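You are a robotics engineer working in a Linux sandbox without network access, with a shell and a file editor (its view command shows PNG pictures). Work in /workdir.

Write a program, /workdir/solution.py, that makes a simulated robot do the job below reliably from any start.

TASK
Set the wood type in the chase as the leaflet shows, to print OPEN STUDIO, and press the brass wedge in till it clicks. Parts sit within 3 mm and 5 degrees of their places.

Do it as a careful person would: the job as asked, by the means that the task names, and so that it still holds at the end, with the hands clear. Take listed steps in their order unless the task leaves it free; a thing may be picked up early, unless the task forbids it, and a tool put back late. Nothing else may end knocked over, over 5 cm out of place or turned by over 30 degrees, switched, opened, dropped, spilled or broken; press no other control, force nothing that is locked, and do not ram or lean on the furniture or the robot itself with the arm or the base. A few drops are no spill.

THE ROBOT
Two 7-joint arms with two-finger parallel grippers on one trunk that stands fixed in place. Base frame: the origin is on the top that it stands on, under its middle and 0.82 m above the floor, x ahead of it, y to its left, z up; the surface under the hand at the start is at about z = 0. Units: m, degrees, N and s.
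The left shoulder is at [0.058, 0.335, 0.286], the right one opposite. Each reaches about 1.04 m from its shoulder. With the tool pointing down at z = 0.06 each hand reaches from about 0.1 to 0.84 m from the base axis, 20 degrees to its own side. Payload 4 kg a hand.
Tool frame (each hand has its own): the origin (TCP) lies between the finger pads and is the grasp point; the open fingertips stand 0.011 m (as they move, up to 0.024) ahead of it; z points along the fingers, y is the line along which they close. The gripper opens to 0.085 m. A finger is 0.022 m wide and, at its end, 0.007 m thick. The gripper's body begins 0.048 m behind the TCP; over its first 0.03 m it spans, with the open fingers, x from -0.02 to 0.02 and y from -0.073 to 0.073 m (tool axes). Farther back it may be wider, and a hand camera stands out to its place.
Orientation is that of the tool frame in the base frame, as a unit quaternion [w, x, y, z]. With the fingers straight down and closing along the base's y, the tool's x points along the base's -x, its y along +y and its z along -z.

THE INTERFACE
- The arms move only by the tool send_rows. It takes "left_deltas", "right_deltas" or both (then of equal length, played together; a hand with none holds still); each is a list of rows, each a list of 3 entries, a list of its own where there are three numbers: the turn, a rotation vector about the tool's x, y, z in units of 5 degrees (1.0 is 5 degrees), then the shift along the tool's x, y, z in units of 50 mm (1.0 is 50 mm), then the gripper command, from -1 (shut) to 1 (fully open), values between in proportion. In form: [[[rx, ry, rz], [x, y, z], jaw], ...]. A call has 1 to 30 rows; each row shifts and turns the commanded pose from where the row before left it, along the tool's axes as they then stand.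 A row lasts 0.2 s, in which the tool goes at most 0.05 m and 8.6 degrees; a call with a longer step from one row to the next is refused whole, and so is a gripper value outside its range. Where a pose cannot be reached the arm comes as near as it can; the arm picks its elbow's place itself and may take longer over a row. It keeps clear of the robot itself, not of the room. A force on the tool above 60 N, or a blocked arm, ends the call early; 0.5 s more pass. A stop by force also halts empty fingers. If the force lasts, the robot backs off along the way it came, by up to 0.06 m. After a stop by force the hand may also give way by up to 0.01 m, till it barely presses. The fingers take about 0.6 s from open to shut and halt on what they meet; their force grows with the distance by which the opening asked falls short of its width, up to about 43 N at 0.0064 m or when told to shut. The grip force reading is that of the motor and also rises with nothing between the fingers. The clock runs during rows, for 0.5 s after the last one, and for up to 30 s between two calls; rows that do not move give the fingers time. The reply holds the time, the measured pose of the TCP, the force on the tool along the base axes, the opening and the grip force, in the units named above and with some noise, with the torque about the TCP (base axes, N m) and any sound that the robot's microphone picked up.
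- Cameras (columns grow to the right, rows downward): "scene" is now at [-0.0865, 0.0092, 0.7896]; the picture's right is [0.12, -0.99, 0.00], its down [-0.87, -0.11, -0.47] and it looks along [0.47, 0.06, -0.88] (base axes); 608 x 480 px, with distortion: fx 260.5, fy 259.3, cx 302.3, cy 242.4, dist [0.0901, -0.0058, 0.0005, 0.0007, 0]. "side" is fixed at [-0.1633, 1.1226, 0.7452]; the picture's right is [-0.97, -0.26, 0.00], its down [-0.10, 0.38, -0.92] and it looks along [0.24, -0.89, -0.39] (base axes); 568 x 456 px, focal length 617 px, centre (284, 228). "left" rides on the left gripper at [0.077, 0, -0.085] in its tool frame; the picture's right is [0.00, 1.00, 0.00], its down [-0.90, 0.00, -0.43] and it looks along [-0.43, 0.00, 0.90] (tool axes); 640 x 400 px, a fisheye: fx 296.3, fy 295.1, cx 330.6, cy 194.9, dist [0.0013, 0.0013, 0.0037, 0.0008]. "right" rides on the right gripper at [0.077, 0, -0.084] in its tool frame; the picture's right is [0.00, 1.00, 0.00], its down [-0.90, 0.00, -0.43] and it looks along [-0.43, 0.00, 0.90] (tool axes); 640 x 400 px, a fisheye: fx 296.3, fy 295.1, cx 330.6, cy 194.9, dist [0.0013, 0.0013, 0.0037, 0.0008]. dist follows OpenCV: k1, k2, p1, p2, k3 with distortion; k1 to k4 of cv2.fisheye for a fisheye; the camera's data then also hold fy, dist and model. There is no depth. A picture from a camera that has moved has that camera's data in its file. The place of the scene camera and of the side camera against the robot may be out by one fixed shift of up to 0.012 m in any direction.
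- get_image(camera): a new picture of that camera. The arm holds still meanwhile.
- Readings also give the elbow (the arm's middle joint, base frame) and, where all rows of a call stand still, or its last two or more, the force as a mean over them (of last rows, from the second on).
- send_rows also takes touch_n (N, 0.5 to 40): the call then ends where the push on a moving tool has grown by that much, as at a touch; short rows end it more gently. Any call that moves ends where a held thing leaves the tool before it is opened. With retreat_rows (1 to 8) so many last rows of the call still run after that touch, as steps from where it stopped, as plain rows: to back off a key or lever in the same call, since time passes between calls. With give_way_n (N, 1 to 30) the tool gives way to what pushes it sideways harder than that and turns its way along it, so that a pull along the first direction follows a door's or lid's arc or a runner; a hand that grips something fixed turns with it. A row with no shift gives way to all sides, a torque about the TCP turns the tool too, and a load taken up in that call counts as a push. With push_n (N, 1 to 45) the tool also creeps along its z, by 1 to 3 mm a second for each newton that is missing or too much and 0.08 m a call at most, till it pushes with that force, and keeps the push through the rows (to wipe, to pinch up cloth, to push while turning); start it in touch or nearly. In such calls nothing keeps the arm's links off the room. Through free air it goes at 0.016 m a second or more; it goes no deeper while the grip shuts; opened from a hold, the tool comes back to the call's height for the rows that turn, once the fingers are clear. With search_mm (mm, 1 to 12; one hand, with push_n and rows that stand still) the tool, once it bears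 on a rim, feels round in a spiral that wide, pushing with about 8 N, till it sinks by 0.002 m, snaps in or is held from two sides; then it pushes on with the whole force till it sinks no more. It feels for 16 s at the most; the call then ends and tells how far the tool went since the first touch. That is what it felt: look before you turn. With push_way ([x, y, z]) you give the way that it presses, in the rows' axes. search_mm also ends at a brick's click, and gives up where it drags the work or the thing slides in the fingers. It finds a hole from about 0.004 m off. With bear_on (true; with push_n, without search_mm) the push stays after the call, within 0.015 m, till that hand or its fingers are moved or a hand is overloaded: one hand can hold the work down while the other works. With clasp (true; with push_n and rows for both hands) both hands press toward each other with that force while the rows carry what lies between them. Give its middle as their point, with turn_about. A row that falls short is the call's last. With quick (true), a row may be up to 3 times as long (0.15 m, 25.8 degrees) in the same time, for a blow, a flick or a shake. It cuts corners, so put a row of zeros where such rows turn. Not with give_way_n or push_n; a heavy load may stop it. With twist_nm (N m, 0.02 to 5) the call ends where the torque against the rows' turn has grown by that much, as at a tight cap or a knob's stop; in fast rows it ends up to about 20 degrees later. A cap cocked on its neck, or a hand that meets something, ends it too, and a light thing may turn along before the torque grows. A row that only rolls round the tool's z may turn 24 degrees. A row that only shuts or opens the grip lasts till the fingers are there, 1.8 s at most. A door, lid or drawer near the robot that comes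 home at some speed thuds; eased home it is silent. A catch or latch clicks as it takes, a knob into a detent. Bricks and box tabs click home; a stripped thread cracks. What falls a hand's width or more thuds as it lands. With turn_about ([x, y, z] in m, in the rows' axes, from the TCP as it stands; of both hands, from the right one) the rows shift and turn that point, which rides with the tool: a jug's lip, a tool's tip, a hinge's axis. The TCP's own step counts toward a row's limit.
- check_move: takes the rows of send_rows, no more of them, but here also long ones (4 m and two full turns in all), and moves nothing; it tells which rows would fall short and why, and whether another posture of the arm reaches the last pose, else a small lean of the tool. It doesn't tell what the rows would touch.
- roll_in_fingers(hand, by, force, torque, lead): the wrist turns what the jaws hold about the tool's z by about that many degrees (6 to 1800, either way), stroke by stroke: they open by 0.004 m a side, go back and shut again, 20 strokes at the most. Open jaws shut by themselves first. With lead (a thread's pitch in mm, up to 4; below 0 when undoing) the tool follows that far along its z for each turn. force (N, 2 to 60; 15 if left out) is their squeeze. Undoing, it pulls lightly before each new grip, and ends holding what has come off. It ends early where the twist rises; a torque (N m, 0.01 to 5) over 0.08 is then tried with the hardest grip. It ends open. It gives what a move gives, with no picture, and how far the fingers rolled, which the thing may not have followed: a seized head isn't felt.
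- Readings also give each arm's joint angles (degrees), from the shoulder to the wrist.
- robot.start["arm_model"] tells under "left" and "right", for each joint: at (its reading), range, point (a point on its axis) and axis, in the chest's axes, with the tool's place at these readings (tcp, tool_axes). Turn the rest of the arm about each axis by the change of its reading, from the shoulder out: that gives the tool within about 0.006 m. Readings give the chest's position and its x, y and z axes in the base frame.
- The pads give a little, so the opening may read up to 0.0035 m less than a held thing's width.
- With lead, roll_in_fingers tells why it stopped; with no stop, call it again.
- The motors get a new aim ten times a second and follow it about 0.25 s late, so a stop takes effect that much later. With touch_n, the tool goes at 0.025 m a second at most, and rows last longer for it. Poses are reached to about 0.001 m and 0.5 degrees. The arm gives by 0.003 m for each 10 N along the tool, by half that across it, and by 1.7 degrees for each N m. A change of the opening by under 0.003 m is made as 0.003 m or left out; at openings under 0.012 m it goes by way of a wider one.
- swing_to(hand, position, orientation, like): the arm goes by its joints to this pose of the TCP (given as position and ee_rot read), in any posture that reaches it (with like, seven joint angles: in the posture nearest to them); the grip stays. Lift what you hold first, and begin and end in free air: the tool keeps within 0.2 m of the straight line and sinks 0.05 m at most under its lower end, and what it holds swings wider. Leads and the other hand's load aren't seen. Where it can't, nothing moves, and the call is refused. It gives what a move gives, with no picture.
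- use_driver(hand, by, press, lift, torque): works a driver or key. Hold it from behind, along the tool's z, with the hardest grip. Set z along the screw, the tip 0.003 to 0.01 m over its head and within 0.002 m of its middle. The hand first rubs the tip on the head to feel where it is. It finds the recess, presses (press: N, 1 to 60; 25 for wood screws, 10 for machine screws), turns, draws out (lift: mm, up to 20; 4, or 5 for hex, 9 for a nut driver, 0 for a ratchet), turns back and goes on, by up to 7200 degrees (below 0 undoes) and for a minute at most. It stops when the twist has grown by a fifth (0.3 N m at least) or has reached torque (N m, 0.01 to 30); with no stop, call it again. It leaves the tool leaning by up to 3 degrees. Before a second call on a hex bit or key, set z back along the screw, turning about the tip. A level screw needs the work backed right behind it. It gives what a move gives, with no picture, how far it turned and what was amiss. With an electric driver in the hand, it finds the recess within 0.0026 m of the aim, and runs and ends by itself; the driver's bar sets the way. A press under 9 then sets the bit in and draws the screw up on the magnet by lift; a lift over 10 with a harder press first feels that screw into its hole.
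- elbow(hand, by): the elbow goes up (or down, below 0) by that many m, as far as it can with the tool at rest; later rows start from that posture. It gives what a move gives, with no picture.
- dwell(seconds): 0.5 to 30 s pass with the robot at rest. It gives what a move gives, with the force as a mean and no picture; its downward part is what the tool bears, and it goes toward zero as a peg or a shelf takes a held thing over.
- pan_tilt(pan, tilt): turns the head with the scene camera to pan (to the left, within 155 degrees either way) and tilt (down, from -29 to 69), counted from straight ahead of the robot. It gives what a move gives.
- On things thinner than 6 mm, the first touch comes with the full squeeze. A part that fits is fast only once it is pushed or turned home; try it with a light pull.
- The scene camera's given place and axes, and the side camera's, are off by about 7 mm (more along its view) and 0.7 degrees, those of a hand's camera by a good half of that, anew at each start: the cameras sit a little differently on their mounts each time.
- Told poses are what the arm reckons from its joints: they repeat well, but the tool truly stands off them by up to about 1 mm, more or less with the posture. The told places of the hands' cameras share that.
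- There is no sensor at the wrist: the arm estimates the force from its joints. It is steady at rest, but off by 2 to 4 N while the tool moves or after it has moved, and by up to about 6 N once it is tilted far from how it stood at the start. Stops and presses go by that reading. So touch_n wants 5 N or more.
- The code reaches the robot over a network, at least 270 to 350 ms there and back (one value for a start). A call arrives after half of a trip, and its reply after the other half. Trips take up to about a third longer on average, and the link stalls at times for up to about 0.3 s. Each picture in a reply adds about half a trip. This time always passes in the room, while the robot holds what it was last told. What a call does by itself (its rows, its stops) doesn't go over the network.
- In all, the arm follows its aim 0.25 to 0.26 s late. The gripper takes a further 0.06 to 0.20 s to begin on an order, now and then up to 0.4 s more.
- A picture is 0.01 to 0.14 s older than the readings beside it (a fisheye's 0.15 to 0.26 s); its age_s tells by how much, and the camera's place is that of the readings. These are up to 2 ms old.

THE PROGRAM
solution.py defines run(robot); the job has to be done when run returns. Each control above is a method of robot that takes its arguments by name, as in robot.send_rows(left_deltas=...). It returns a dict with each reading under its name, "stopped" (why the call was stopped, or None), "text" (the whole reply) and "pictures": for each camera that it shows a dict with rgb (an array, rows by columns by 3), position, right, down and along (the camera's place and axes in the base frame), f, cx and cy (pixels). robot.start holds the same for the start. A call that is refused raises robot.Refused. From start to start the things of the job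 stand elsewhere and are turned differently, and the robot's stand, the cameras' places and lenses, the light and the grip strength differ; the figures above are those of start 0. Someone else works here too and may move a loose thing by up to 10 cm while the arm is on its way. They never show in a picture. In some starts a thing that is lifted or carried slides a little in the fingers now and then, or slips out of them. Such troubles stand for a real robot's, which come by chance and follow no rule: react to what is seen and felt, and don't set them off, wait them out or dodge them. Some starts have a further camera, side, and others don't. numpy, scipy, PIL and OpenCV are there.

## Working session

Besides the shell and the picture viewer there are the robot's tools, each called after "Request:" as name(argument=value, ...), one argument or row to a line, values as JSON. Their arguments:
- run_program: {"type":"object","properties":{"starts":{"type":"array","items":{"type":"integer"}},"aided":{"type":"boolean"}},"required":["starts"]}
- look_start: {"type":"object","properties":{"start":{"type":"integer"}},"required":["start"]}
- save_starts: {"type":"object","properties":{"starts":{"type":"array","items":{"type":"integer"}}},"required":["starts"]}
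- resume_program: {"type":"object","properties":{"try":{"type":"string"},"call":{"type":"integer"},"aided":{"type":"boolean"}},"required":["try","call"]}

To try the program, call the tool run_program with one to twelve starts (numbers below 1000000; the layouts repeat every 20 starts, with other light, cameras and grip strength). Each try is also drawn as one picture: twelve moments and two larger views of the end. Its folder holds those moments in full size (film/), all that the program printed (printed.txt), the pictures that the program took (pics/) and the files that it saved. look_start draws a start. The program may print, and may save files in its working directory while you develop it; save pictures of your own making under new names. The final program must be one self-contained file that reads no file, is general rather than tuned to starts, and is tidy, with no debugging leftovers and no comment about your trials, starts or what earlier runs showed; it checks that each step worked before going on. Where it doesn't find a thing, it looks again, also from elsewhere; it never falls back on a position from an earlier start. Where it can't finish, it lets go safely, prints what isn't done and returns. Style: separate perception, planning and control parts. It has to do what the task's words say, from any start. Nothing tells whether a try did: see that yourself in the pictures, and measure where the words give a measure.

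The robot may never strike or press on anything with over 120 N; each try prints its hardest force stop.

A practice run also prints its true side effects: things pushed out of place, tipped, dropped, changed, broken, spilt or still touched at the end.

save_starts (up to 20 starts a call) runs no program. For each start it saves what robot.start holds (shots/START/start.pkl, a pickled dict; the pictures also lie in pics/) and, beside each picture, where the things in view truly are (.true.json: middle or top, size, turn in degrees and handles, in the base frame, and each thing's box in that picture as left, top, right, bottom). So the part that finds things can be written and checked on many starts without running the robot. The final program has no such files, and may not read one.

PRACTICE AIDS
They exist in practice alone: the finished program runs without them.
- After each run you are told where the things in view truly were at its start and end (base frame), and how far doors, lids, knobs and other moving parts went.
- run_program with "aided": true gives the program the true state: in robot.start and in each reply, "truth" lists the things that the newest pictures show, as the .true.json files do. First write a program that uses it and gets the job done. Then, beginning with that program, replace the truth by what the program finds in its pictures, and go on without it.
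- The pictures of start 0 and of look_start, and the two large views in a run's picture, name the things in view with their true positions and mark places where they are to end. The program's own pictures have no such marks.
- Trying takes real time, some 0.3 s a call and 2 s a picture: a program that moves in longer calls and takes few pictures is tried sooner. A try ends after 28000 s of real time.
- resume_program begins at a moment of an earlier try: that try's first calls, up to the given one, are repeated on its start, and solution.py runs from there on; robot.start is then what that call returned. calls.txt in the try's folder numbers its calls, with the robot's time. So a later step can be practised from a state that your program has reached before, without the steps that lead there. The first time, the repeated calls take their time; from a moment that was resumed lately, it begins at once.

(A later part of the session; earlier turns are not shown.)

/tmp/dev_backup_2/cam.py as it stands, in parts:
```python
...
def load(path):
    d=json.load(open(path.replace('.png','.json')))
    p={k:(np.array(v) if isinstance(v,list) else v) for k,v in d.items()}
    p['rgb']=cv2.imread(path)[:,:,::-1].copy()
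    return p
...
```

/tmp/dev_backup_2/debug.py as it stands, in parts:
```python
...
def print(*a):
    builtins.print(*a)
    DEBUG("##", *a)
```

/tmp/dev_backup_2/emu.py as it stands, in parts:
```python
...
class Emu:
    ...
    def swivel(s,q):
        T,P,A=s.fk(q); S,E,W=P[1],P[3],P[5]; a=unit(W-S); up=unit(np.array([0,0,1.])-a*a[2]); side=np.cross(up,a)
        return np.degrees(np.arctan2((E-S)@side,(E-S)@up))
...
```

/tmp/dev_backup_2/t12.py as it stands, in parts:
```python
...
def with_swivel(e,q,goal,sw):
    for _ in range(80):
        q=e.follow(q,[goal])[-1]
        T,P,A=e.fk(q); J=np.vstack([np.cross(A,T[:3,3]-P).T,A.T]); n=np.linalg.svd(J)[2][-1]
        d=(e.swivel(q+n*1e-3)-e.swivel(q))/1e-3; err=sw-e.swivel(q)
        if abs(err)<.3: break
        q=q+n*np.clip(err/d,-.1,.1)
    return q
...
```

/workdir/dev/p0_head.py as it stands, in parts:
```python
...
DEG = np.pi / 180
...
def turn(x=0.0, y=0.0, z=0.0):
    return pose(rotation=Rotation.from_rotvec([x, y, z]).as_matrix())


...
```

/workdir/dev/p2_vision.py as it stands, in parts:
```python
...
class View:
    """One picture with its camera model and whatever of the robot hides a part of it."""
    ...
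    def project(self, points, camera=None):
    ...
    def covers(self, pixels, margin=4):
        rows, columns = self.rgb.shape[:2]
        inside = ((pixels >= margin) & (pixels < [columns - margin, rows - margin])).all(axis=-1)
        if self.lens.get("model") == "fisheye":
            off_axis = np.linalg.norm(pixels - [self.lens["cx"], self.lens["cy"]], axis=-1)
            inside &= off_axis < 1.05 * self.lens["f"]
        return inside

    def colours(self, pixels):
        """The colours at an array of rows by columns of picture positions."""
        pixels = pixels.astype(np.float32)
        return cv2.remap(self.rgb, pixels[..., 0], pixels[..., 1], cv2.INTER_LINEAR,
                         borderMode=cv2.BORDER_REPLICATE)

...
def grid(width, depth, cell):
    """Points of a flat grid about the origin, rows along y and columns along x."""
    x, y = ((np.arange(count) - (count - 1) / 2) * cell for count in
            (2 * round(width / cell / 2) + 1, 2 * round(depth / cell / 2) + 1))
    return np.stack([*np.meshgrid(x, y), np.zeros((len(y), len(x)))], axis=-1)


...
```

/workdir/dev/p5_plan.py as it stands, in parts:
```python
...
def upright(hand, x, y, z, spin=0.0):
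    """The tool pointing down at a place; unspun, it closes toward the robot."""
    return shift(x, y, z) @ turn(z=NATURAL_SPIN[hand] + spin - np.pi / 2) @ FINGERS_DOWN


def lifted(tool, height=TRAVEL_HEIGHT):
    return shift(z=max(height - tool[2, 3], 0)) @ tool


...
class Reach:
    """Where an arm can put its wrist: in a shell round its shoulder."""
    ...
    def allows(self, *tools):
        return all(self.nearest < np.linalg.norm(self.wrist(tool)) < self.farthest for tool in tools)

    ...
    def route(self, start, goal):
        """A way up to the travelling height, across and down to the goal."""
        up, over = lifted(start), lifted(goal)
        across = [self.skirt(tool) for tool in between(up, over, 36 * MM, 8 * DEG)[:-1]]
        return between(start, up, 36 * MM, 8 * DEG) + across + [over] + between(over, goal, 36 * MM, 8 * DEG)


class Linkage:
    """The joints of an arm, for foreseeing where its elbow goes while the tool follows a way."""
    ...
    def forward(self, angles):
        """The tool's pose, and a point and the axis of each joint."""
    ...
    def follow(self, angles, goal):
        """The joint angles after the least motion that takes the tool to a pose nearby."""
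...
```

```bash
cd /workdir/dev && cat debug.py e8.py build.sh brief.sh emu.py mont.py t_common.py t_drop.py
```

```text
def DEBUG(kind, *a):
    f = lambda T: f"[{T[0,3]*1e3:.1f} {T[1,3]*1e3:.1f} {T[2,3]*1e3:.1f}] yaw {heading(T)/DEG:.2f} tilt {tilt(T)/DEG:.1f}"
    g = lambda v: str(np.round(np.array(v) * [1e3, 1e3, 1e3, 57.3, 57.3, 57.3], 1).tolist())
    if kind == "move":
        arm, goal, opt = a
        r = arm.reading
        extra = {k: v for k, v in r.items() if not k.startswith(("left", "right", "chest", "head", "text", "clock", "pictures", "stopped", "truth"))}
        e = (arm.tool[:3, 3] - goal[:3, 3]) * 1e3
        s = f"{r['clock']} {arm.hand[0]} {np.round(arm.tool[:3,3]*1e3,1).tolist()} e{np.round(e,1).tolist()} F{r[arm.hand+'_wrist_force']} w{arm.opening*1e3:.1f} {opt or ''} {str(r['stopped'] or '')[:110]} {extra or ''} J{[round(j) for j in r[arm.hand+'_joint angles']]} E{[round(j,2) for j in r[arm.hand+'_elbow']]}"
    elif kind == "check":
        s = f"{a[0]} {a[1][:200]}"
    elif kind == "chase":
        s = f"{f(a[0].pose)} s{a[1]:.2f}"
    elif kind == "hit":
        if a[1] < 0.3: return
        s = f"{a[0].shape.name} {f(a[0].pose)} s{a[1]:.2f} ncc{a[3] or 0:.2f} r{a[4]:.2f}"
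    elif kind == "held":
        if a[4] and a[1] < 0.5: return
        s = f"{a[0].shape.name} {g(a[3])} s{a[1]:.2f} #{a[4]}"
    elif kind == "refit":
        s = f"{a[0].shape.name} {f(a[3])} s{a[1]:.2f}"
    elif kind == "mount":
        s = f"{a[0]} {g(step_between(np.eye(4), a[1]))} {f(a[2].pose)} s{a[3]:.2f}"
    elif kind == "inspect":
        s = f"{a[0].shape.name} {f(a[1])}"
    else:
        s = " ".join(str(x) for x in a)
    with open("debug.txt", "a") as out:
        out.write(f"{kind} {s}\n")


import builtins
def print(*a):
    builtins.print(*a)
    DEBUG("##", *a)


# ---- development harness: injected drops
_job, _rng, _left = [None], [None], [5]
_init, _travel = Typesetter.__init__, Arm.travel
def init(self, robot):
    _init(self, robot); _job[0] = self
    _rng[0] = np.random.default_rng(int(robot.start["pictures"]["scene"]["rgb"].astype(int).sum()))
def travel(self, goal, opening=None):
    job, rng = _job[0], _rng[0]
    if job.load and not job.load.part.fallen and _left[0] and rng.random() < DROP_P and job.load.part.shape.name in DROP_NAMES:
        _left[0] -= 1
        way = self.reach.route(self.aim, goal)
        at = way[int(len(way) * rng.uniform(0.1, 0.999))]
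        lean = rng.choice([0, 0, 20, 40, 50]) * DEG
        if not self.can_follow([at, at @ turn(y=lean)], 0) or job.load.part.shape.size[0] > 0.06: lean = 0
        _travel(self, at @ turn(y=lean))
        self.move([], opening=job.load.grasp.width + 0.008, rest=3)
        self.set_opening(0.0)
        DEBUG("## INJECT", job.load.part.shape.name, round(lean / DEG))
        raise Setback("injected drop")
    return _travel(self, goal, opening)
Typesetter.__init__, Arm.travel = init, travel
DROP_P, DROP_NAMES = 0.4, list(SHAPES)
#!/bin/bash
cd /workdir/dev
if [ "$1" = final ]; then cat p[0-9]_*.py | grep -v '^ *DEBUG(' > ../solution.py; else cat p[0-9]_*.py debug.py > ../solution.py; fi
python3 -c "import sys; sys.dont_write_bytecode=True; sys.path.insert(0,'/workdir'); import solution"
#!/bin/bash
# only the unusual lines of a run
for d in "$@"; do echo "=== $d leant:$(grep -c leant $d/debug.txt) $(grep -o "heard': '[a-z ]*" $d/debug.txt | cut -c10- | tr '\n' ' ')"; grep '^##\|^held.* #[1-9]' $d/debug.txt | grep -v ' is set$' | cut -c1-170 | sed 's/ to a place within better reach//' | tr '\n' '|'; echo; done
from t_common import *
class Emu:
    def __init__(s,start,hand):
        m=start['arm_model'][hand]; s.at=np.array(m['at'])*DEG; s.pt=np.array(m['point'])+start['chest position']; s.ax=np.array(m['axis'])
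        s.rng=np.array(m['range'])*DEG
        w,x,y,z=start[hand+'_ee_rot']; s.T0=pose(start[hand+'_position'],Rotation.from_quat([x,y,z,w]).as_matrix())
    def fk(s,q):
        T=np.eye(4); P=[];A=[]
        for i in range(7):
            P.append(transform(T,s.pt[i])); A.append(T[:3,:3]@s.ax[i])
            T=T@shift(*s.pt[i])@turn(*(s.ax[i]*(q[i]-s.at[i])))@shift(*-s.pt[i])
        return T@s.T0,np.array(P),np.array(A)
    def ik(s,q,goal,w=np.ones(7)):
        for _ in range(6):
            T,P,A=s.fk(q); e=np.r_[goal[:3,3]-T[:3,3],Rotation.from_matrix(goal[:3,:3]@T[:3,:3].T).as_rotvec()]
            J=np.vstack([np.cross(A,T[:3,3]-P).T,A.T])
            free=np.ones(7)
            for _ in range(3):
                Jw=J*w*free; dq=w*free*(Jw.T@np.linalg.solve(Jw@Jw.T+1e-5*np.eye(6),e))
                hit=((q+dq<s.rng[:,0])|(q+dq>s.rng[:,1]))&(free>0)
                if not hit.any(): break
                free[hit]=0
            q=np.clip(q+dq,s.rng[:,0],s.rng[:,1])
        return q
    def follow(s,q,ways):
        out=[q]
        for g in ways:
            for t in between(s.fk(q)[0],g,0.01,3*DEG): q=s.ik(q,t); out.append(q)
        return out
    def swivel(s,q):
        T,P,A=s.fk(q); S,E,W=P[1],P[3],P[5]; a=unit(W-S); up=unit(np.array([0,0,1.])-a*a[2]); side=np.cross(up,a)
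        return np.degrees(np.arctan2((E-S)@side,(E-S)@up))
    def balls(s,q):
        T,P,A=s.fk(q); S,E,W=P[1],P[3],P[5]; t=np.linspace(0,1,12)[:,None]; u=np.linspace(-1,1,5)[:,None]
        return np.vstack([S+t*(E-S),E+t*(W-E),E+u*A[3]*0.035,W+u*A[5]*0.02,W+t*(T[:3,3]-W)*.6])
def lamp(off):
    c=np.array(LAMP_C)+off; n=unit(np.array(LAMP_N)); a=unit(np.cross(n,[0,0,1])); b=np.cross(n,a); t=np.linspace(0,6.283,60)[:,None]
    return np.vstack([c-n*d+r*(a*np.cos(t)+b*np.sin(t)) for d,r in [(0,.095),(0,.07),(0,.04),(.02,.08),(.04,.065),(.06,.05),(.08,.035),(.12,.03)]])
def clear(e,q,L): return np.linalg.norm(e.balls(q)[:,None]-L,axis=2).min()-0.05
from t_common import *
# mont.py cols scale crop(l,t,r,b) run:time...
cols=int(sys.argv[1]); sc=float(sys.argv[2]); l,t,r,b=map(int,sys.argv[3].split(',')); ims=[]
for a in sys.argv[4:]:
    run,tt=a.split(':'); f=pic_at(run,float(tt))
    im=cv2.imread(f)[t:b,l:r]; im=cv2.resize((255*(im/255)**.75).astype('uint8'),None,fx=sc,fy=sc,interpolation=cv2.INTER_CUBIC)
    cv2.putText(im,a+' '+f.split('/')[-1][:5],(4,16),0,.5,(255,255,255),1); ims.append(im)
while len(ims)%cols: ims.append(ims[0]*0)
cv2.imwrite('/workdir/pics/v.png',np.vstack([np.hstack(ims[i:i+cols]) for i in range(0,len(ims),cols)]))
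import sys,glob,pickle,time,json,os
sys.path.insert(0,'/workdir/dev')
for f in sorted(glob.glob('/workdir/dev/p[0-9]_*.py')): exec(compile(open(f).read(),f,'exec'))
from cam import load
np.set_printoptions(precision=2,suppress=True,linewidth=170)
CAMT=pose((0.077,0,-0.0845),np.array([[0,-0.9026,-0.4305],[1,0,0],[0,-0.4305,0.9026]]))
def hview(path,mount=None,opening=0.0853):
    p=load(path); v=View(p); return View(p,mount,v.told@inverse(CAMT),opening)
def show(v,bodies,sc=2,reach=2,crop=None,others=()):
    im=cv2.resize((255*(v.rgb/255)**0.75).astype('uint8'),None,fx=sc,fy=sc,interpolation=cv2.INTER_CUBIC)
    for b in bodies:
        e=match_edges(v,b,[o for o in list(bodies)+list(others) if o is not b],reach)
        if not len(e.points): continue
        r=e.misfit(b.pose)
        for q,k in zip((v.project(transform(b.pose,e.points))+.5)*sc-.5,r):
            cv2.circle(im,tuple(np.round(q*16).astype(int)),12,(0,255,0) if abs(k)<.8 else (0,80,255),-1,shift=4)
    if crop is not None: im=im[crop[1]*sc:crop[3]*sc,crop[0]*sc:crop[2]*sc]
    return im[:,:,::-1]
def wire(v,b,im,sc):
    im=np.ascontiguousarray(im)
    for q in (v.project(transform(b.pose,b.shape.points))+.5)*sc-.5: cv2.circle(im,tuple(np.round(q*16).astype(int)),8,(255,255,0),-1,shift=4)
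    return im
def txt(T): return f"{T[:3,3]*1e3} yaw {heading(T)/DEG:.2f} tilt {tilt(T)/DEG:.1f}"
DEBUG=lambda *a:None
def pic_at(run,t):
    d=glob.glob(f'/workdir/runs/{run}*')[0]
    times=[float(l.split()[1]) for l in open(d+'/calls.txt') if 'get_image' in l]
    pics=[p for p in sorted(glob.glob(d+'/pics/*.png')) if not os.path.basename(p).startswith('000')]
    return pics[next((i for i,x in enumerate(times) if x>=t),-1)]
def run_mount(run,hand):
    import re
    d=glob.glob(f'/workdir/runs/{run}*')[0]
    m=[l for l in open(d+'/debug.txt') if l.startswith('mount '+hand)][-1]
    return nudge(np.array(json.loads(re.search(r'\[.*?\]',m).group(0)))/[1e3,1e3,1e3,57.3,57.3,57.3])
def rview(run,t,opening=0.085):
    p=pic_at(run,t); return hview(p,run_mount(run,'left' if 'left' in p else 'right'),opening)
from t_common import *
def load_drop(f):
    d=pickle.load(open(f,'rb'))
    views=[]
    for lens,p,tool in d['views']:
        v=View(lens,None,tool,0.085); v.pose=p; views.append(v)
    w=World(); w.board=d['board']
    for n,p in d['bodies']:
        if n=='chase': w.chase=Body(CHASE,p)
        else: w.parts.append(Body(SHAPES[n],p))
    return d,views,w
DROPS=sorted(glob.glob('/workdir/runs/016_*/drop*.pkl'))
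def crop(v,c,im,sc,half=70):
    x,y=(v.project(np.array([c[0],c[1],0.04]))*sc).astype(int); h=int(half*sc)
    im=cv2.copyMakeBorder(im,h,h,h,h,0); return im[y:y+2*h,x:x+2*h]
if __name__=='__main__':
    ims=[]
    for f in DROPS:
        d,views,w=load_drop(f)
        v=views[-1]; im=crop(v,d['centre'],show(v,[],1),1,95).copy()
        cv2.putText(im,f"{f.split('start')[1][:3]}/{f[-5]} {d['name']} {d['lean']/DEG:.0f} {len(views)}",(2,12),0,.45,(255,255,255),1); ims.append(im)
    while len(ims)%7: ims.append(ims[0]*0)
    cv2.imwrite('/workdir/pics/v.png',np.vstack([np.hstack(ims[i:i+7]) for i in range(0,len(ims),7)]))
    print(d['truth'][:2])
```

```bash
cd /workdir/dev && ls ../runs | tail -20; ls ../shots | tr '\n' ' '; cat t17.py | head -40; grep -n '^##' ../runs/017_*29*/debug.txt | cut -c1-120 | head -90
```

```text
013_start8
014_start21
014_start22
014_start24
014_start25
014_start26
014_start27
015_start22
015_start25
015_start26
015_start28
015_start29
015_start30
016_start101
016_start106
016_start110
016_start117
017_start104
017_start112
017_start29
0 1 10 11 12 13 14 15 16 17 18 19 2 3 4 5 6 7 8 9 from t12 import *
st=pickle.load(open('/workdir/shots/8/start.pkl','rb')); e=Emu(st,'left')
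model,chest=st['arm_model']['left'],np.array(st['chest position']); R=Reach(model,chest); K=Linkage(model,chest,e.T0)
q=np.array(POSTURES['left'][1])*DEG; rng=np.random.default_rng(0); cur=K.forward(q)[0]; worst=[];n=0;calls=0;el=[]
for i in range(60):
    g=R.skirt(upright('left',rng.uniform(.2,.38),rng.uniform(-.2,.5),rng.choice([.105,.105,.17,.22]),rng.choice([0,0,0,1,-1,np.pi/2])))
    if not R.allows(g): continue
    way=R.route(cur,g); n+=1
    while way:
        rise=K.swivel(q)[1]
        if abs(rise)>.02 and K.steps_with_elbow_out(q,way)<min(len(way),4): q=with_swivel(e,q,K.forward(q)[0],68); calls+=1
        c=K.steps_with_elbow_out(q,way); calls+=1
        for t in way[:c]: q=K.follow(q,t); worst.append(min(clear(e,q,L) for L in Ls)); el.append([*K.forward(q)[1][3],K.swivel(q)[0]/DEG,*(q/DEG)])
        way=way[c:]
    cur=g
print(n,calls,np.round(min(worst),3)); print(np.min(el,0)); print(np.max(el,0))
128:## INJECT O 50
129:## another try: injected drop
131:## O has slipped out of the fingers
191:## O is set
195:## another try: P is not where it was
220:## moving P to a better place
253:## INJECT P 40
254:## another try: injected drop
256:## P has slipped out of the fingers
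305:## P lies tilted by 178 degrees
308:## moving P to a better place
327:## another try: P met something on the board
396:## P lies tilted by 86 degrees
399:## moving P to a better place
430:## P lies tilted by 24 degrees
433:## moving P to a better place
460:## P lies tilted by 95 degrees
463:## moving P to a better place
493:## P lies tilted by 95 degrees
496:## moving P to a better place
525:## P lies tilted by 165 degrees
528:## moving P to a better place
580:## another try: P is not where it was put
626:## P lies tilted by 179 degrees
629:## moving P to a better place
683:## P lies tilted by 87 degrees
711:## moving P to a better place
812:## INJECT P 40
813:## another try: injected drop
815:## P has slipped out of the fingers
843:## P is set
856:## INJECT E 0
857:## another try: injected drop
859:## E has slipped out of the fingers
873:## another try: the right arm stopped on its way: it fell short
935:## E is set
938:## moving N to a better place
965:## INJECT N 0
966:## another try: injected drop
968:## N has slipped out of the fingers
1014:## N lies tilted by 116 degrees
1017:## moving N to a better place
1080:## N is set
1097:## moving spacer to a better place
1122:## another try: the right arm stopped on its way: stopped in row 5 (right hand): the held thing left the tool; the 
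1124:## spacer has slipped out of the fingers
1131:## another try: the right arm stopped on its way: it fell short
1204:## spacer lies tilted by 3 degrees
1207:## moving spacer to a better place
1262:## moving spacer to a better place
1286:## another try: spacer slipped in the fingers
1288:## spacer has slipped out of the fingers
1342:## spacer is set
1470:## strip is set
1473:## moving S to a better place
1576:## S is set
1630:## T is set
1688:## U is set
1707:## moving D to a better place
1712:## another try: D is not where it was
1742:## moving D to a better place
1764:## another try: the left arm stopped on its way: stopped in row 1 (left hand): the held thing left the tool; the co
1766:## D has slipped out of the fingers
1802:## moving D to a better place
1872:## D is set
1926:## I is set
2069:## moving O to a better place
2141:## O is set
2170:## E is no longer in its place
2171:## D is no longer in its place
2172:## E is set
2265:## D is set
2289:## P is no longer in its place
2290:## P is set
2314:## I is no longer in its place
2315:## I is set
2379:## another try: wedge met something on its way into the chase
2454:## S is no longer in its place
2455:## T is no longer in its place
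2484:## S is set
2518:## T is set
2562:## another try: wedge met something on its way into the chase
2637:## I is no longer in its place
2654:## another try: the right arm stopped on its way: it fell short
2678:## another try: the right arm stopped on its way: it fell short
2708:## another try: the right arm stopped on its way: it fell short
2750:## another try: the right arm stopped on its way: it fell short
2837:## another try: the right arm stopped on its way: it fell short
2855:## another try: the right arm stopped on its way: it fell short
2882:## another try: the right arm stopped on its way: it fell short
```

View /workdir/start0/pics/000_side.png

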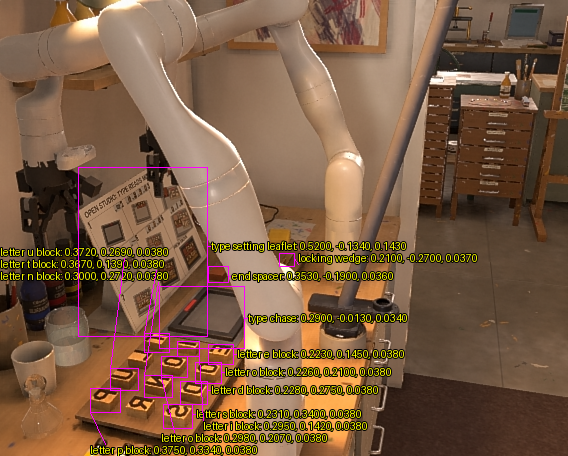

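```bash
cd /workdir/dev && cat > t22.py <<'E'
from emu import *
import re
st=pickle.load(open('/workdir/shots/8/start.pkl','rb')); e=Emu(st,'right')
rows=[]
for d in sorted(glob.glob('/workdir/runs/01[3-5]_*')):
    J=[];E=[]
    for l in open(d+'/debug.txt'):
        m=re.match(r'move [\d.]+ r .* J(\[.*?\]) E(\[.*?\])',l)
        if m: J.append(json.loads(m.group(1))); E.append(json.loads(m.group(2)))
    J=np.array(J[2:]);E=np.array(E[2:]); sw=np.array([e.swivel(q*DEG) for q in J])
    print(d[-12:],'sw',np.percentile(sw,[0,10,50,90,100]).round(),'Emin y',E[:,1].min(),'J6',J[:,5].min(),J[:,5].max(),'J2',J[:,1].min(),'J1',J[:,0].min(),J[:,0].max(),'J7',J[:,6].min(),J[:,6].max())
E
python3 t22.py; cat t12.py | head -20; cat ../shots/3/pics/000_scene.true.json | head -c 1500
```

```text
/013_start21 sw [-36. -26. -16.  -8.   4.] Emin y -0.37 J6 22 74 J2 7 J1 -49 66 J7 -46 138
/013_start22 sw [-38. -35. -26. -17.  -4.] Emin y -0.39 J6 18 79 J2 8 J1 -68 61 J7 -45 131
/013_start23 sw [-24. -16. -11.  -0.   5.] Emin y -0.37 J6 6 81 J2 -4 J1 -19 69 J7 -28 139
s/013_start8 sw [-46. -35. -23.  34.  40.] Emin y -0.56 J6 19 99 J2 -72 J1 -109 73 J7 -68 135
/014_start21 sw [-35. -23. -10.  -1.   5.] Emin y -0.37 J6 18 78 J2 7 J1 -47 75 J7 -63 138
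/014_start22 sw [-35. -31. -24. -15.  -0.] Emin y -0.38 J6 17 79 J2 7 J1 -54 62 J7 -43 134
/014_start24 sw [-29. -25. -16.  -7.   3.] Emin y -0.38 J6 17 82 J2 -1 J1 -53 78 J7 -80 137
/014_start25 sw [-37. -34. -20. -15.  -0.] Emin y -0.38 J6 -2 83 J2 7 J1 -57 68 J7 -55 134
/014_start26 sw [-38. -37. -28. -16.  -9.] Emin y -0.41 J6 29 69 J2 12 J1 -86 48 J7 -38 122
/014_start27 sw [-36. -26. -19. -14.   1.] Emin y -0.38 J6 11 86 J2 7 J1 -55 71 J7 -45 135
/015_start22 sw [-37. -32. -24. -16.  -2.] Emin y -0.39 J6 2 87 J2 8 J1 -60 73 J7 -42 132
/015_start25 sw [-35. -29. -21. -16.  -0.] Emin y -0.38 J6 -2 81 J2 7 J1 -59 68 J7 -45 134
/015_start26 sw [-39. -32. -24. -15.  -6.] Emin y -0.42 J6 20 84 J2 9 J1 -88 70 J7 -38 128
/015_start28 sw [-37. -26. -16.  -9.   3.] Emin y -0.38 J6 13 83 J2 7 J1 -49 76 J7 -51 138
/015_start29 sw [-34. -31. -30. -16.  -7.] Emin y -0.34 J6 44 80 J2 7 J1 -4 74 J7 -88 56
/015_start30 sw [-35. -32. -24. -16.  -2.] Emin y -0.38 J6 16 83 J2 7 J1 -60 70 J7 -40 132
import emu
from emu import *
emu.LAMP_C=(0.310,0.282,0.783); emu.LAMP_N=(-0.88,0.33,-0.35)
def up(hand,x,y,z,spin=0): return shift(x,y,z)@turn(z=NATURAL_SPIN[hand]+spin-np.pi/2)@FINGERS_DOWN
st=pickle.load(open('/workdir/shots/0/start.pkl','rb')); e=Emu(st,'left')
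def with_swivel(e,q,goal,sw):
    for _ in range(80):
        q=e.follow(q,[goal])[-1]
        T,P,A=e.fk(q); J=np.vstack([np.cross(A,T[:3,3]-P).T,A.T]); n=np.linalg.svd(J)[2][-1]
        d=(e.swivel(q+n*1e-3)-e.swivel(q))/1e-3; err=sw-e.swivel(q)
        if abs(err)<.3: break
        q=q+n*np.clip(err/d,-.1,.1)
    return q
Ls=[lamp(np.array([x,y,0])) for x in (0,-.05) for y in (-.05,0,.05,.1,.15)]
if __name__=='__main__':
  q0=np.array([-60,30,-60,110,20,70,130])*DEG
  for sw in (45,55,65):
    print('swivel',sw)
    q=q0
    for x,y,z in ((.2,.6,.22),(.3,.56,.22),(.38,.5,.04),(.38,.3,.04),(.38,.3,.25),(.2,.5,.04),(.2,.3,.04),(.2,.2,.04),(.3,.05,.04),(.3,.05,.17),(.22,-.1,.04),(.33,-.15,.04),(.33,-.3,.04)):
{"time_s": 0.0, "things": [{"name": "type chase", "centre": [0.298, -0.072, 0.034], "size": [0.226, 0.178, 0.015], "yaw": -87.0, "tilt": 0, "foot_top_z": [0.026, 0.041], "box": [302, 199, 363, 243]}, {"name": "letter o block", "centre": [0.288, 0.148, 0.038], "size": [0.03, 0.04, 0.023], "yaw": -87.0, "tilt": 0, "foot_top_z": [0.026, 0.049], "box": [270, 211, 280, 223]}, {"name": "letter p block", "centre": [0.354, 0.281, 0.038], "size": [0.03, 0.04, 0.023], "yaw": -87.0, "tilt": 0, "foot_top_z": [0.026, 0.049], "box": [238, 194, 249, 205]}, {"name": "letter e block", "centre": [0.219, 0.08, 0.038], "size": [0.03, 0.04, 0.023], "yaw": -87.0, "tilt": 0, "foot_top_z": [0.026, 0.049], "box": [286, 229, 295, 241]}, {"name": "letter n block", "centre": [0.285, 0.213, 0.038], "size": [0.03, 0.04, 0.023], "yaw": -87.0, "tilt": 0, "foot_top_z": [0.026, 0.049], "box": [253, 210, 263, 222]}, {"name": "letter s block", "centre": [0.211, 0.275, 0.038], "size": [0.03, 0.04, 0.023], "yaw": -87.0, "tilt": 0, "foot_top_z": [0.026, 0.049], "box": [233, 227, 244, 239]}, {"name": "letter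 t block", "centre": [0.363, 0.086, 0.038], "size": [0.03, 0.04, 0.023], "yaw": -87.0, "tilt": 0, "foot_top_z": [0.026, 0.049], "box": [289, 195, 297, 207]}, {"name": "letter u block", "centre": [0.357, 0.216, 0.038], "size": [0.03, 0.04, 0.023], "yaw": -87.0, "tilt": 0, "foot_top_z": [0.026, 0.049], "box": [256, 194, 265, 206]}, {"name": "letter d block", "centre": [0.213, 0.21, 0.038], "size": [0.03, 0.04, 0.0
```

```bash
cd /workdir/dev && python3 - <<'E'
import cv2,numpy as np,glob
ims=[]
for s in range(20):
    f=glob.glob(f'/workdir/shots/{s}/pics/*side.png')
    if f: ims.append(cv2.resize(cv2.imread(f[0]),(400,320))); cv2.putText(ims[-1],str(s),(5,20),0,.7,(0,255,0),2)
while len(ims)%4: ims.append(ims[0]*0)
cv2.imwrite('/workdir/pics/v.png',np.vstack([np.hstack(ims[i:i+4]) for i in range(0,len(ims),4)]))
print(len(ims))
E
```

```text
20
```

View /workdir/pics/v.png

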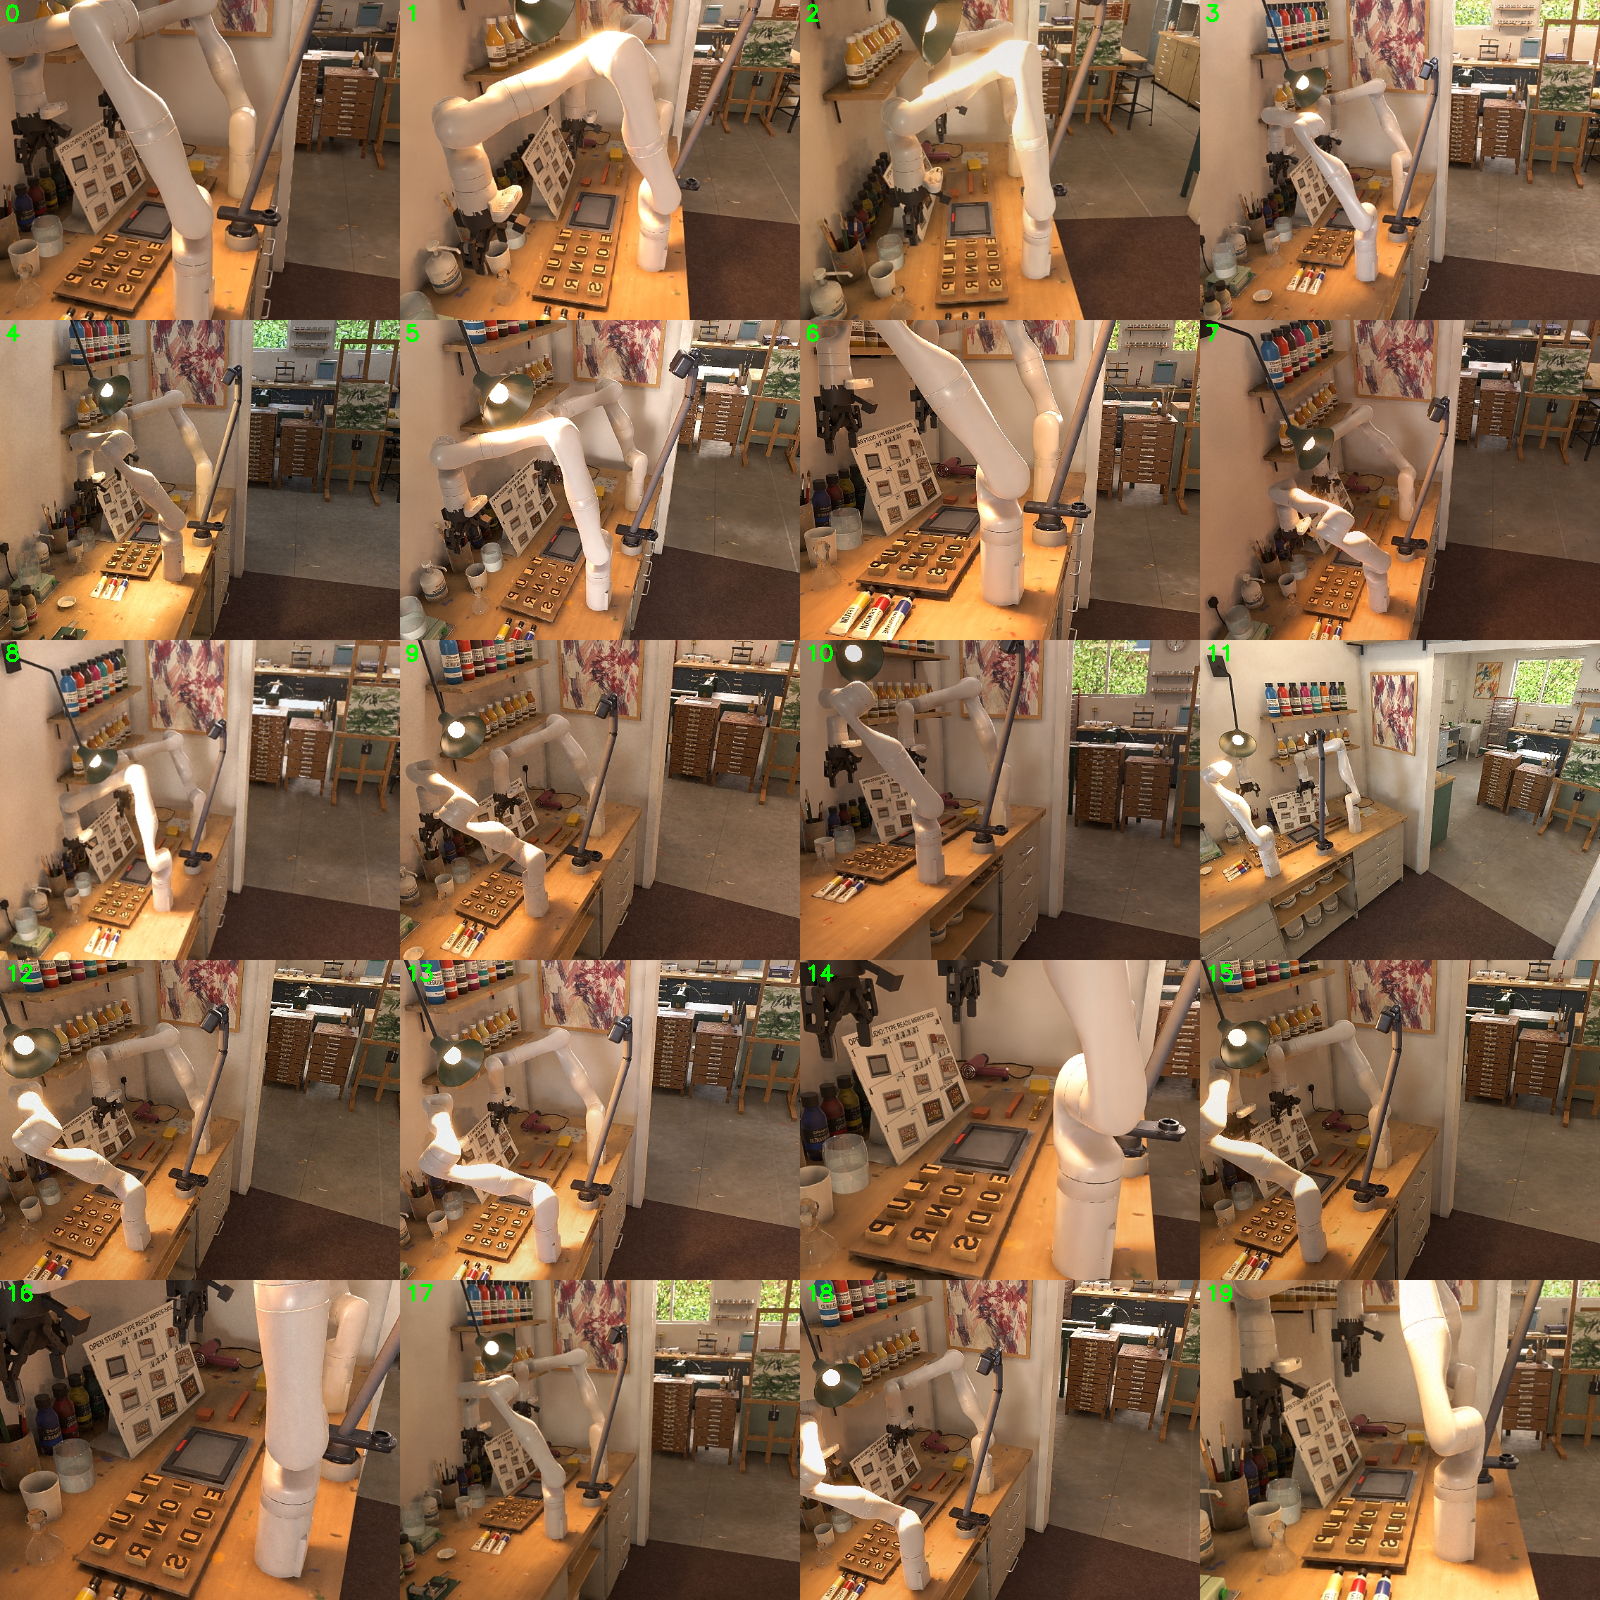

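```bash
cd /workdir/dev && cat > t23.py <<'E'
from t12 import *
st=pickle.load(open('/workdir/shots/8/start.pkl','rb')); e=Emu(st,'right')
model,chest=st['arm_model']['right'],np.array(st['chest position']); R=Reach(model,chest); K=Linkage(model,chest,e.T0)
for park in [(0.3,-0.56,0.25),(0.2,-0.62,0.2)]:
  for sw in (-30,-45,-68):
    print(park,sw,np.round(with_swivel(e,np.array([60,10,20,110,0,60,60])*DEG,upright('right',*park),sw)/DEG))
print(st['right_joint angles'])
for lo,best,hi in ((20,32,50),(35,46,60),(60,71,84)):
    rng=np.random.default_rng(0); cur=upright('right',0.3,-0.56,0.25); q=with_swivel(e,np.array([60,10,20,110,0,60,60])*DEG,cur,-best); el=[];calls=0;n=0
    for i in range(120):
        g=upright('right',rng.uniform(.2,.38),rng.uniform(-.42,.15),rng.choice([.04,.04,.105,.17,.22]),rng.choice([0,0,0,0,1,-1,np.pi/2,-np.pi/2]))
        if g[2,3]<.1: g=g@turn(y=rng.choice([0,0,0,-38,52,20,-20])*DEG)
        if not R.allows(g,lifted(g)): continue
        way=R.route(cur,g); n+=1
        for t in way:
            q2=K.follow(q,t)
            if not lo<-e.swivel(q2)<hi: q=with_swivel(e,q,K.forward(q)[0],-best); calls+=1; q2=K.follow(q,t)
            q=q2; el.append([*K.forward(q)[1][3],e.swivel(q),*(q/DEG)])
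        cur=g
    print(lo,best,hi,n,calls); print(np.min(el,0)); print(np.max(el,0))
E
python3 t23.py; grep -m6 ' r .*swing\| l .*swing' ../runs/015_start22/debug.txt | cut -c1-250
```

```text
(0.3, -0.56, 0.25) -30 [-102.   24.  -78.  108.   25.   68.  105.]
(0.3, -0.56, 0.25) -45 [-103.   34.  -90.  108.   36.   75.   92.]
(0.3, -0.56, 0.25) -68 [ -99.   50. -104.  109.   48.   88.   76.]
(0.2, -0.62, 0.2) -30 [ 54. -25. 101. 119.  30.  59. 122.]
(0.2, -0.62, 0.2) -45 [ 53. -36.  90. 119.  40.  67. 109.]
(0.2, -0.62, 0.2) -68 [ 57. -52.  77. 119.  51.  82.  92.]
[46.5, 21.0, -0.2, 77.3, 0.0, 81.8, 133.3]
20 32 50 107 108
[   0.01   -0.72    0.39  -49.97 -102.55   14.21 -123.31   46.41 -158.11  -99.9  -104.37]
[  0.45   0.02   0.7  -12.97  64.88  76.4  -26.74 140.46  77.38 111.46 244.58]
35 46 60 107 157
[  -0.01   -0.73    0.35  -59.87 -103.21   25.6  -121.93   46.26   -4.69   -1.13 -167.64]
[  0.47   0.02   0.67 -34.15  62.24  81.81 -43.07 140.19 135.63 114.16 134.02]
60 71 84 107 166
[  -0.02   -0.75    0.28  -83.94  -99.45   43.99 -127.51   45.98   26.92   14.48 -157.1 ]
[  0.48   0.01   0.59 -59.8   55.69  91.96 -65.43 140.11 131.46 124.28 119.1 ]
move 12.7 r [299.7, -560.0, 250.6] e[-0.3, 0.0, 0.6] F[0.4, -0.6, -0.2] w85.2 swing   J[-40, 7, 5, 110, -1, 63, 135] E[0.1, -0.37, 0.7]
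move 24.7 l [200.1, 620.3, 199.4] e[0.1, 0.3, -0.6] F[2.1, -1.5, 0.7] w85.2 swing   J[-89, 12, -29, 117, 7, 53, 146] E[0.05, 0.42, 0.7]
move 28.6 l [199.9, 619.4, 200.0] e[-0.1, -0.6, 0.0] F[0.2, -1.5, -0.7] w85.2 swing   J[-120, 47, -96, 116, 48, 77, 98] E[-0.1, 0.58, 0.58]
```

```bash
cd /workdir/dev && cat > t24.py <<'E'
from t_common import *
ims=[]
for s in range(20):
    v=View(load(glob.glob(f'/workdir/shots/{s}/pics/*side.png')[0]))
    P=grid(1.0,0.9,0.004)+[0.3,-0.85,0]
    im=v.colours(v.project(P)); im[~v.covers(v.project(P))]=0
    im=np.ascontiguousarray((255*(im/255)**.7).astype('uint8')[:,:,::-1])
    for y in (-0.8,-1.0,-1.2):
        r=int((y+1.3)/0.004); cv2.line(im,(0,r),(30,r),(0,255,0),1); cv2.putText(im,str(y),(32,r+4),0,.35,(0,255,0),1)
    cv2.putText(im,str(s),(200,14),0,.5,(0,255,0),1); ims.append(im)
cv2.imwrite('/workdir/pics/v.png',np.vstack([np.hstack(ims[i:i+5]) for i in range(0,len(ims),5)]))
E
python3 t24.py
```

```text
(no output)
```

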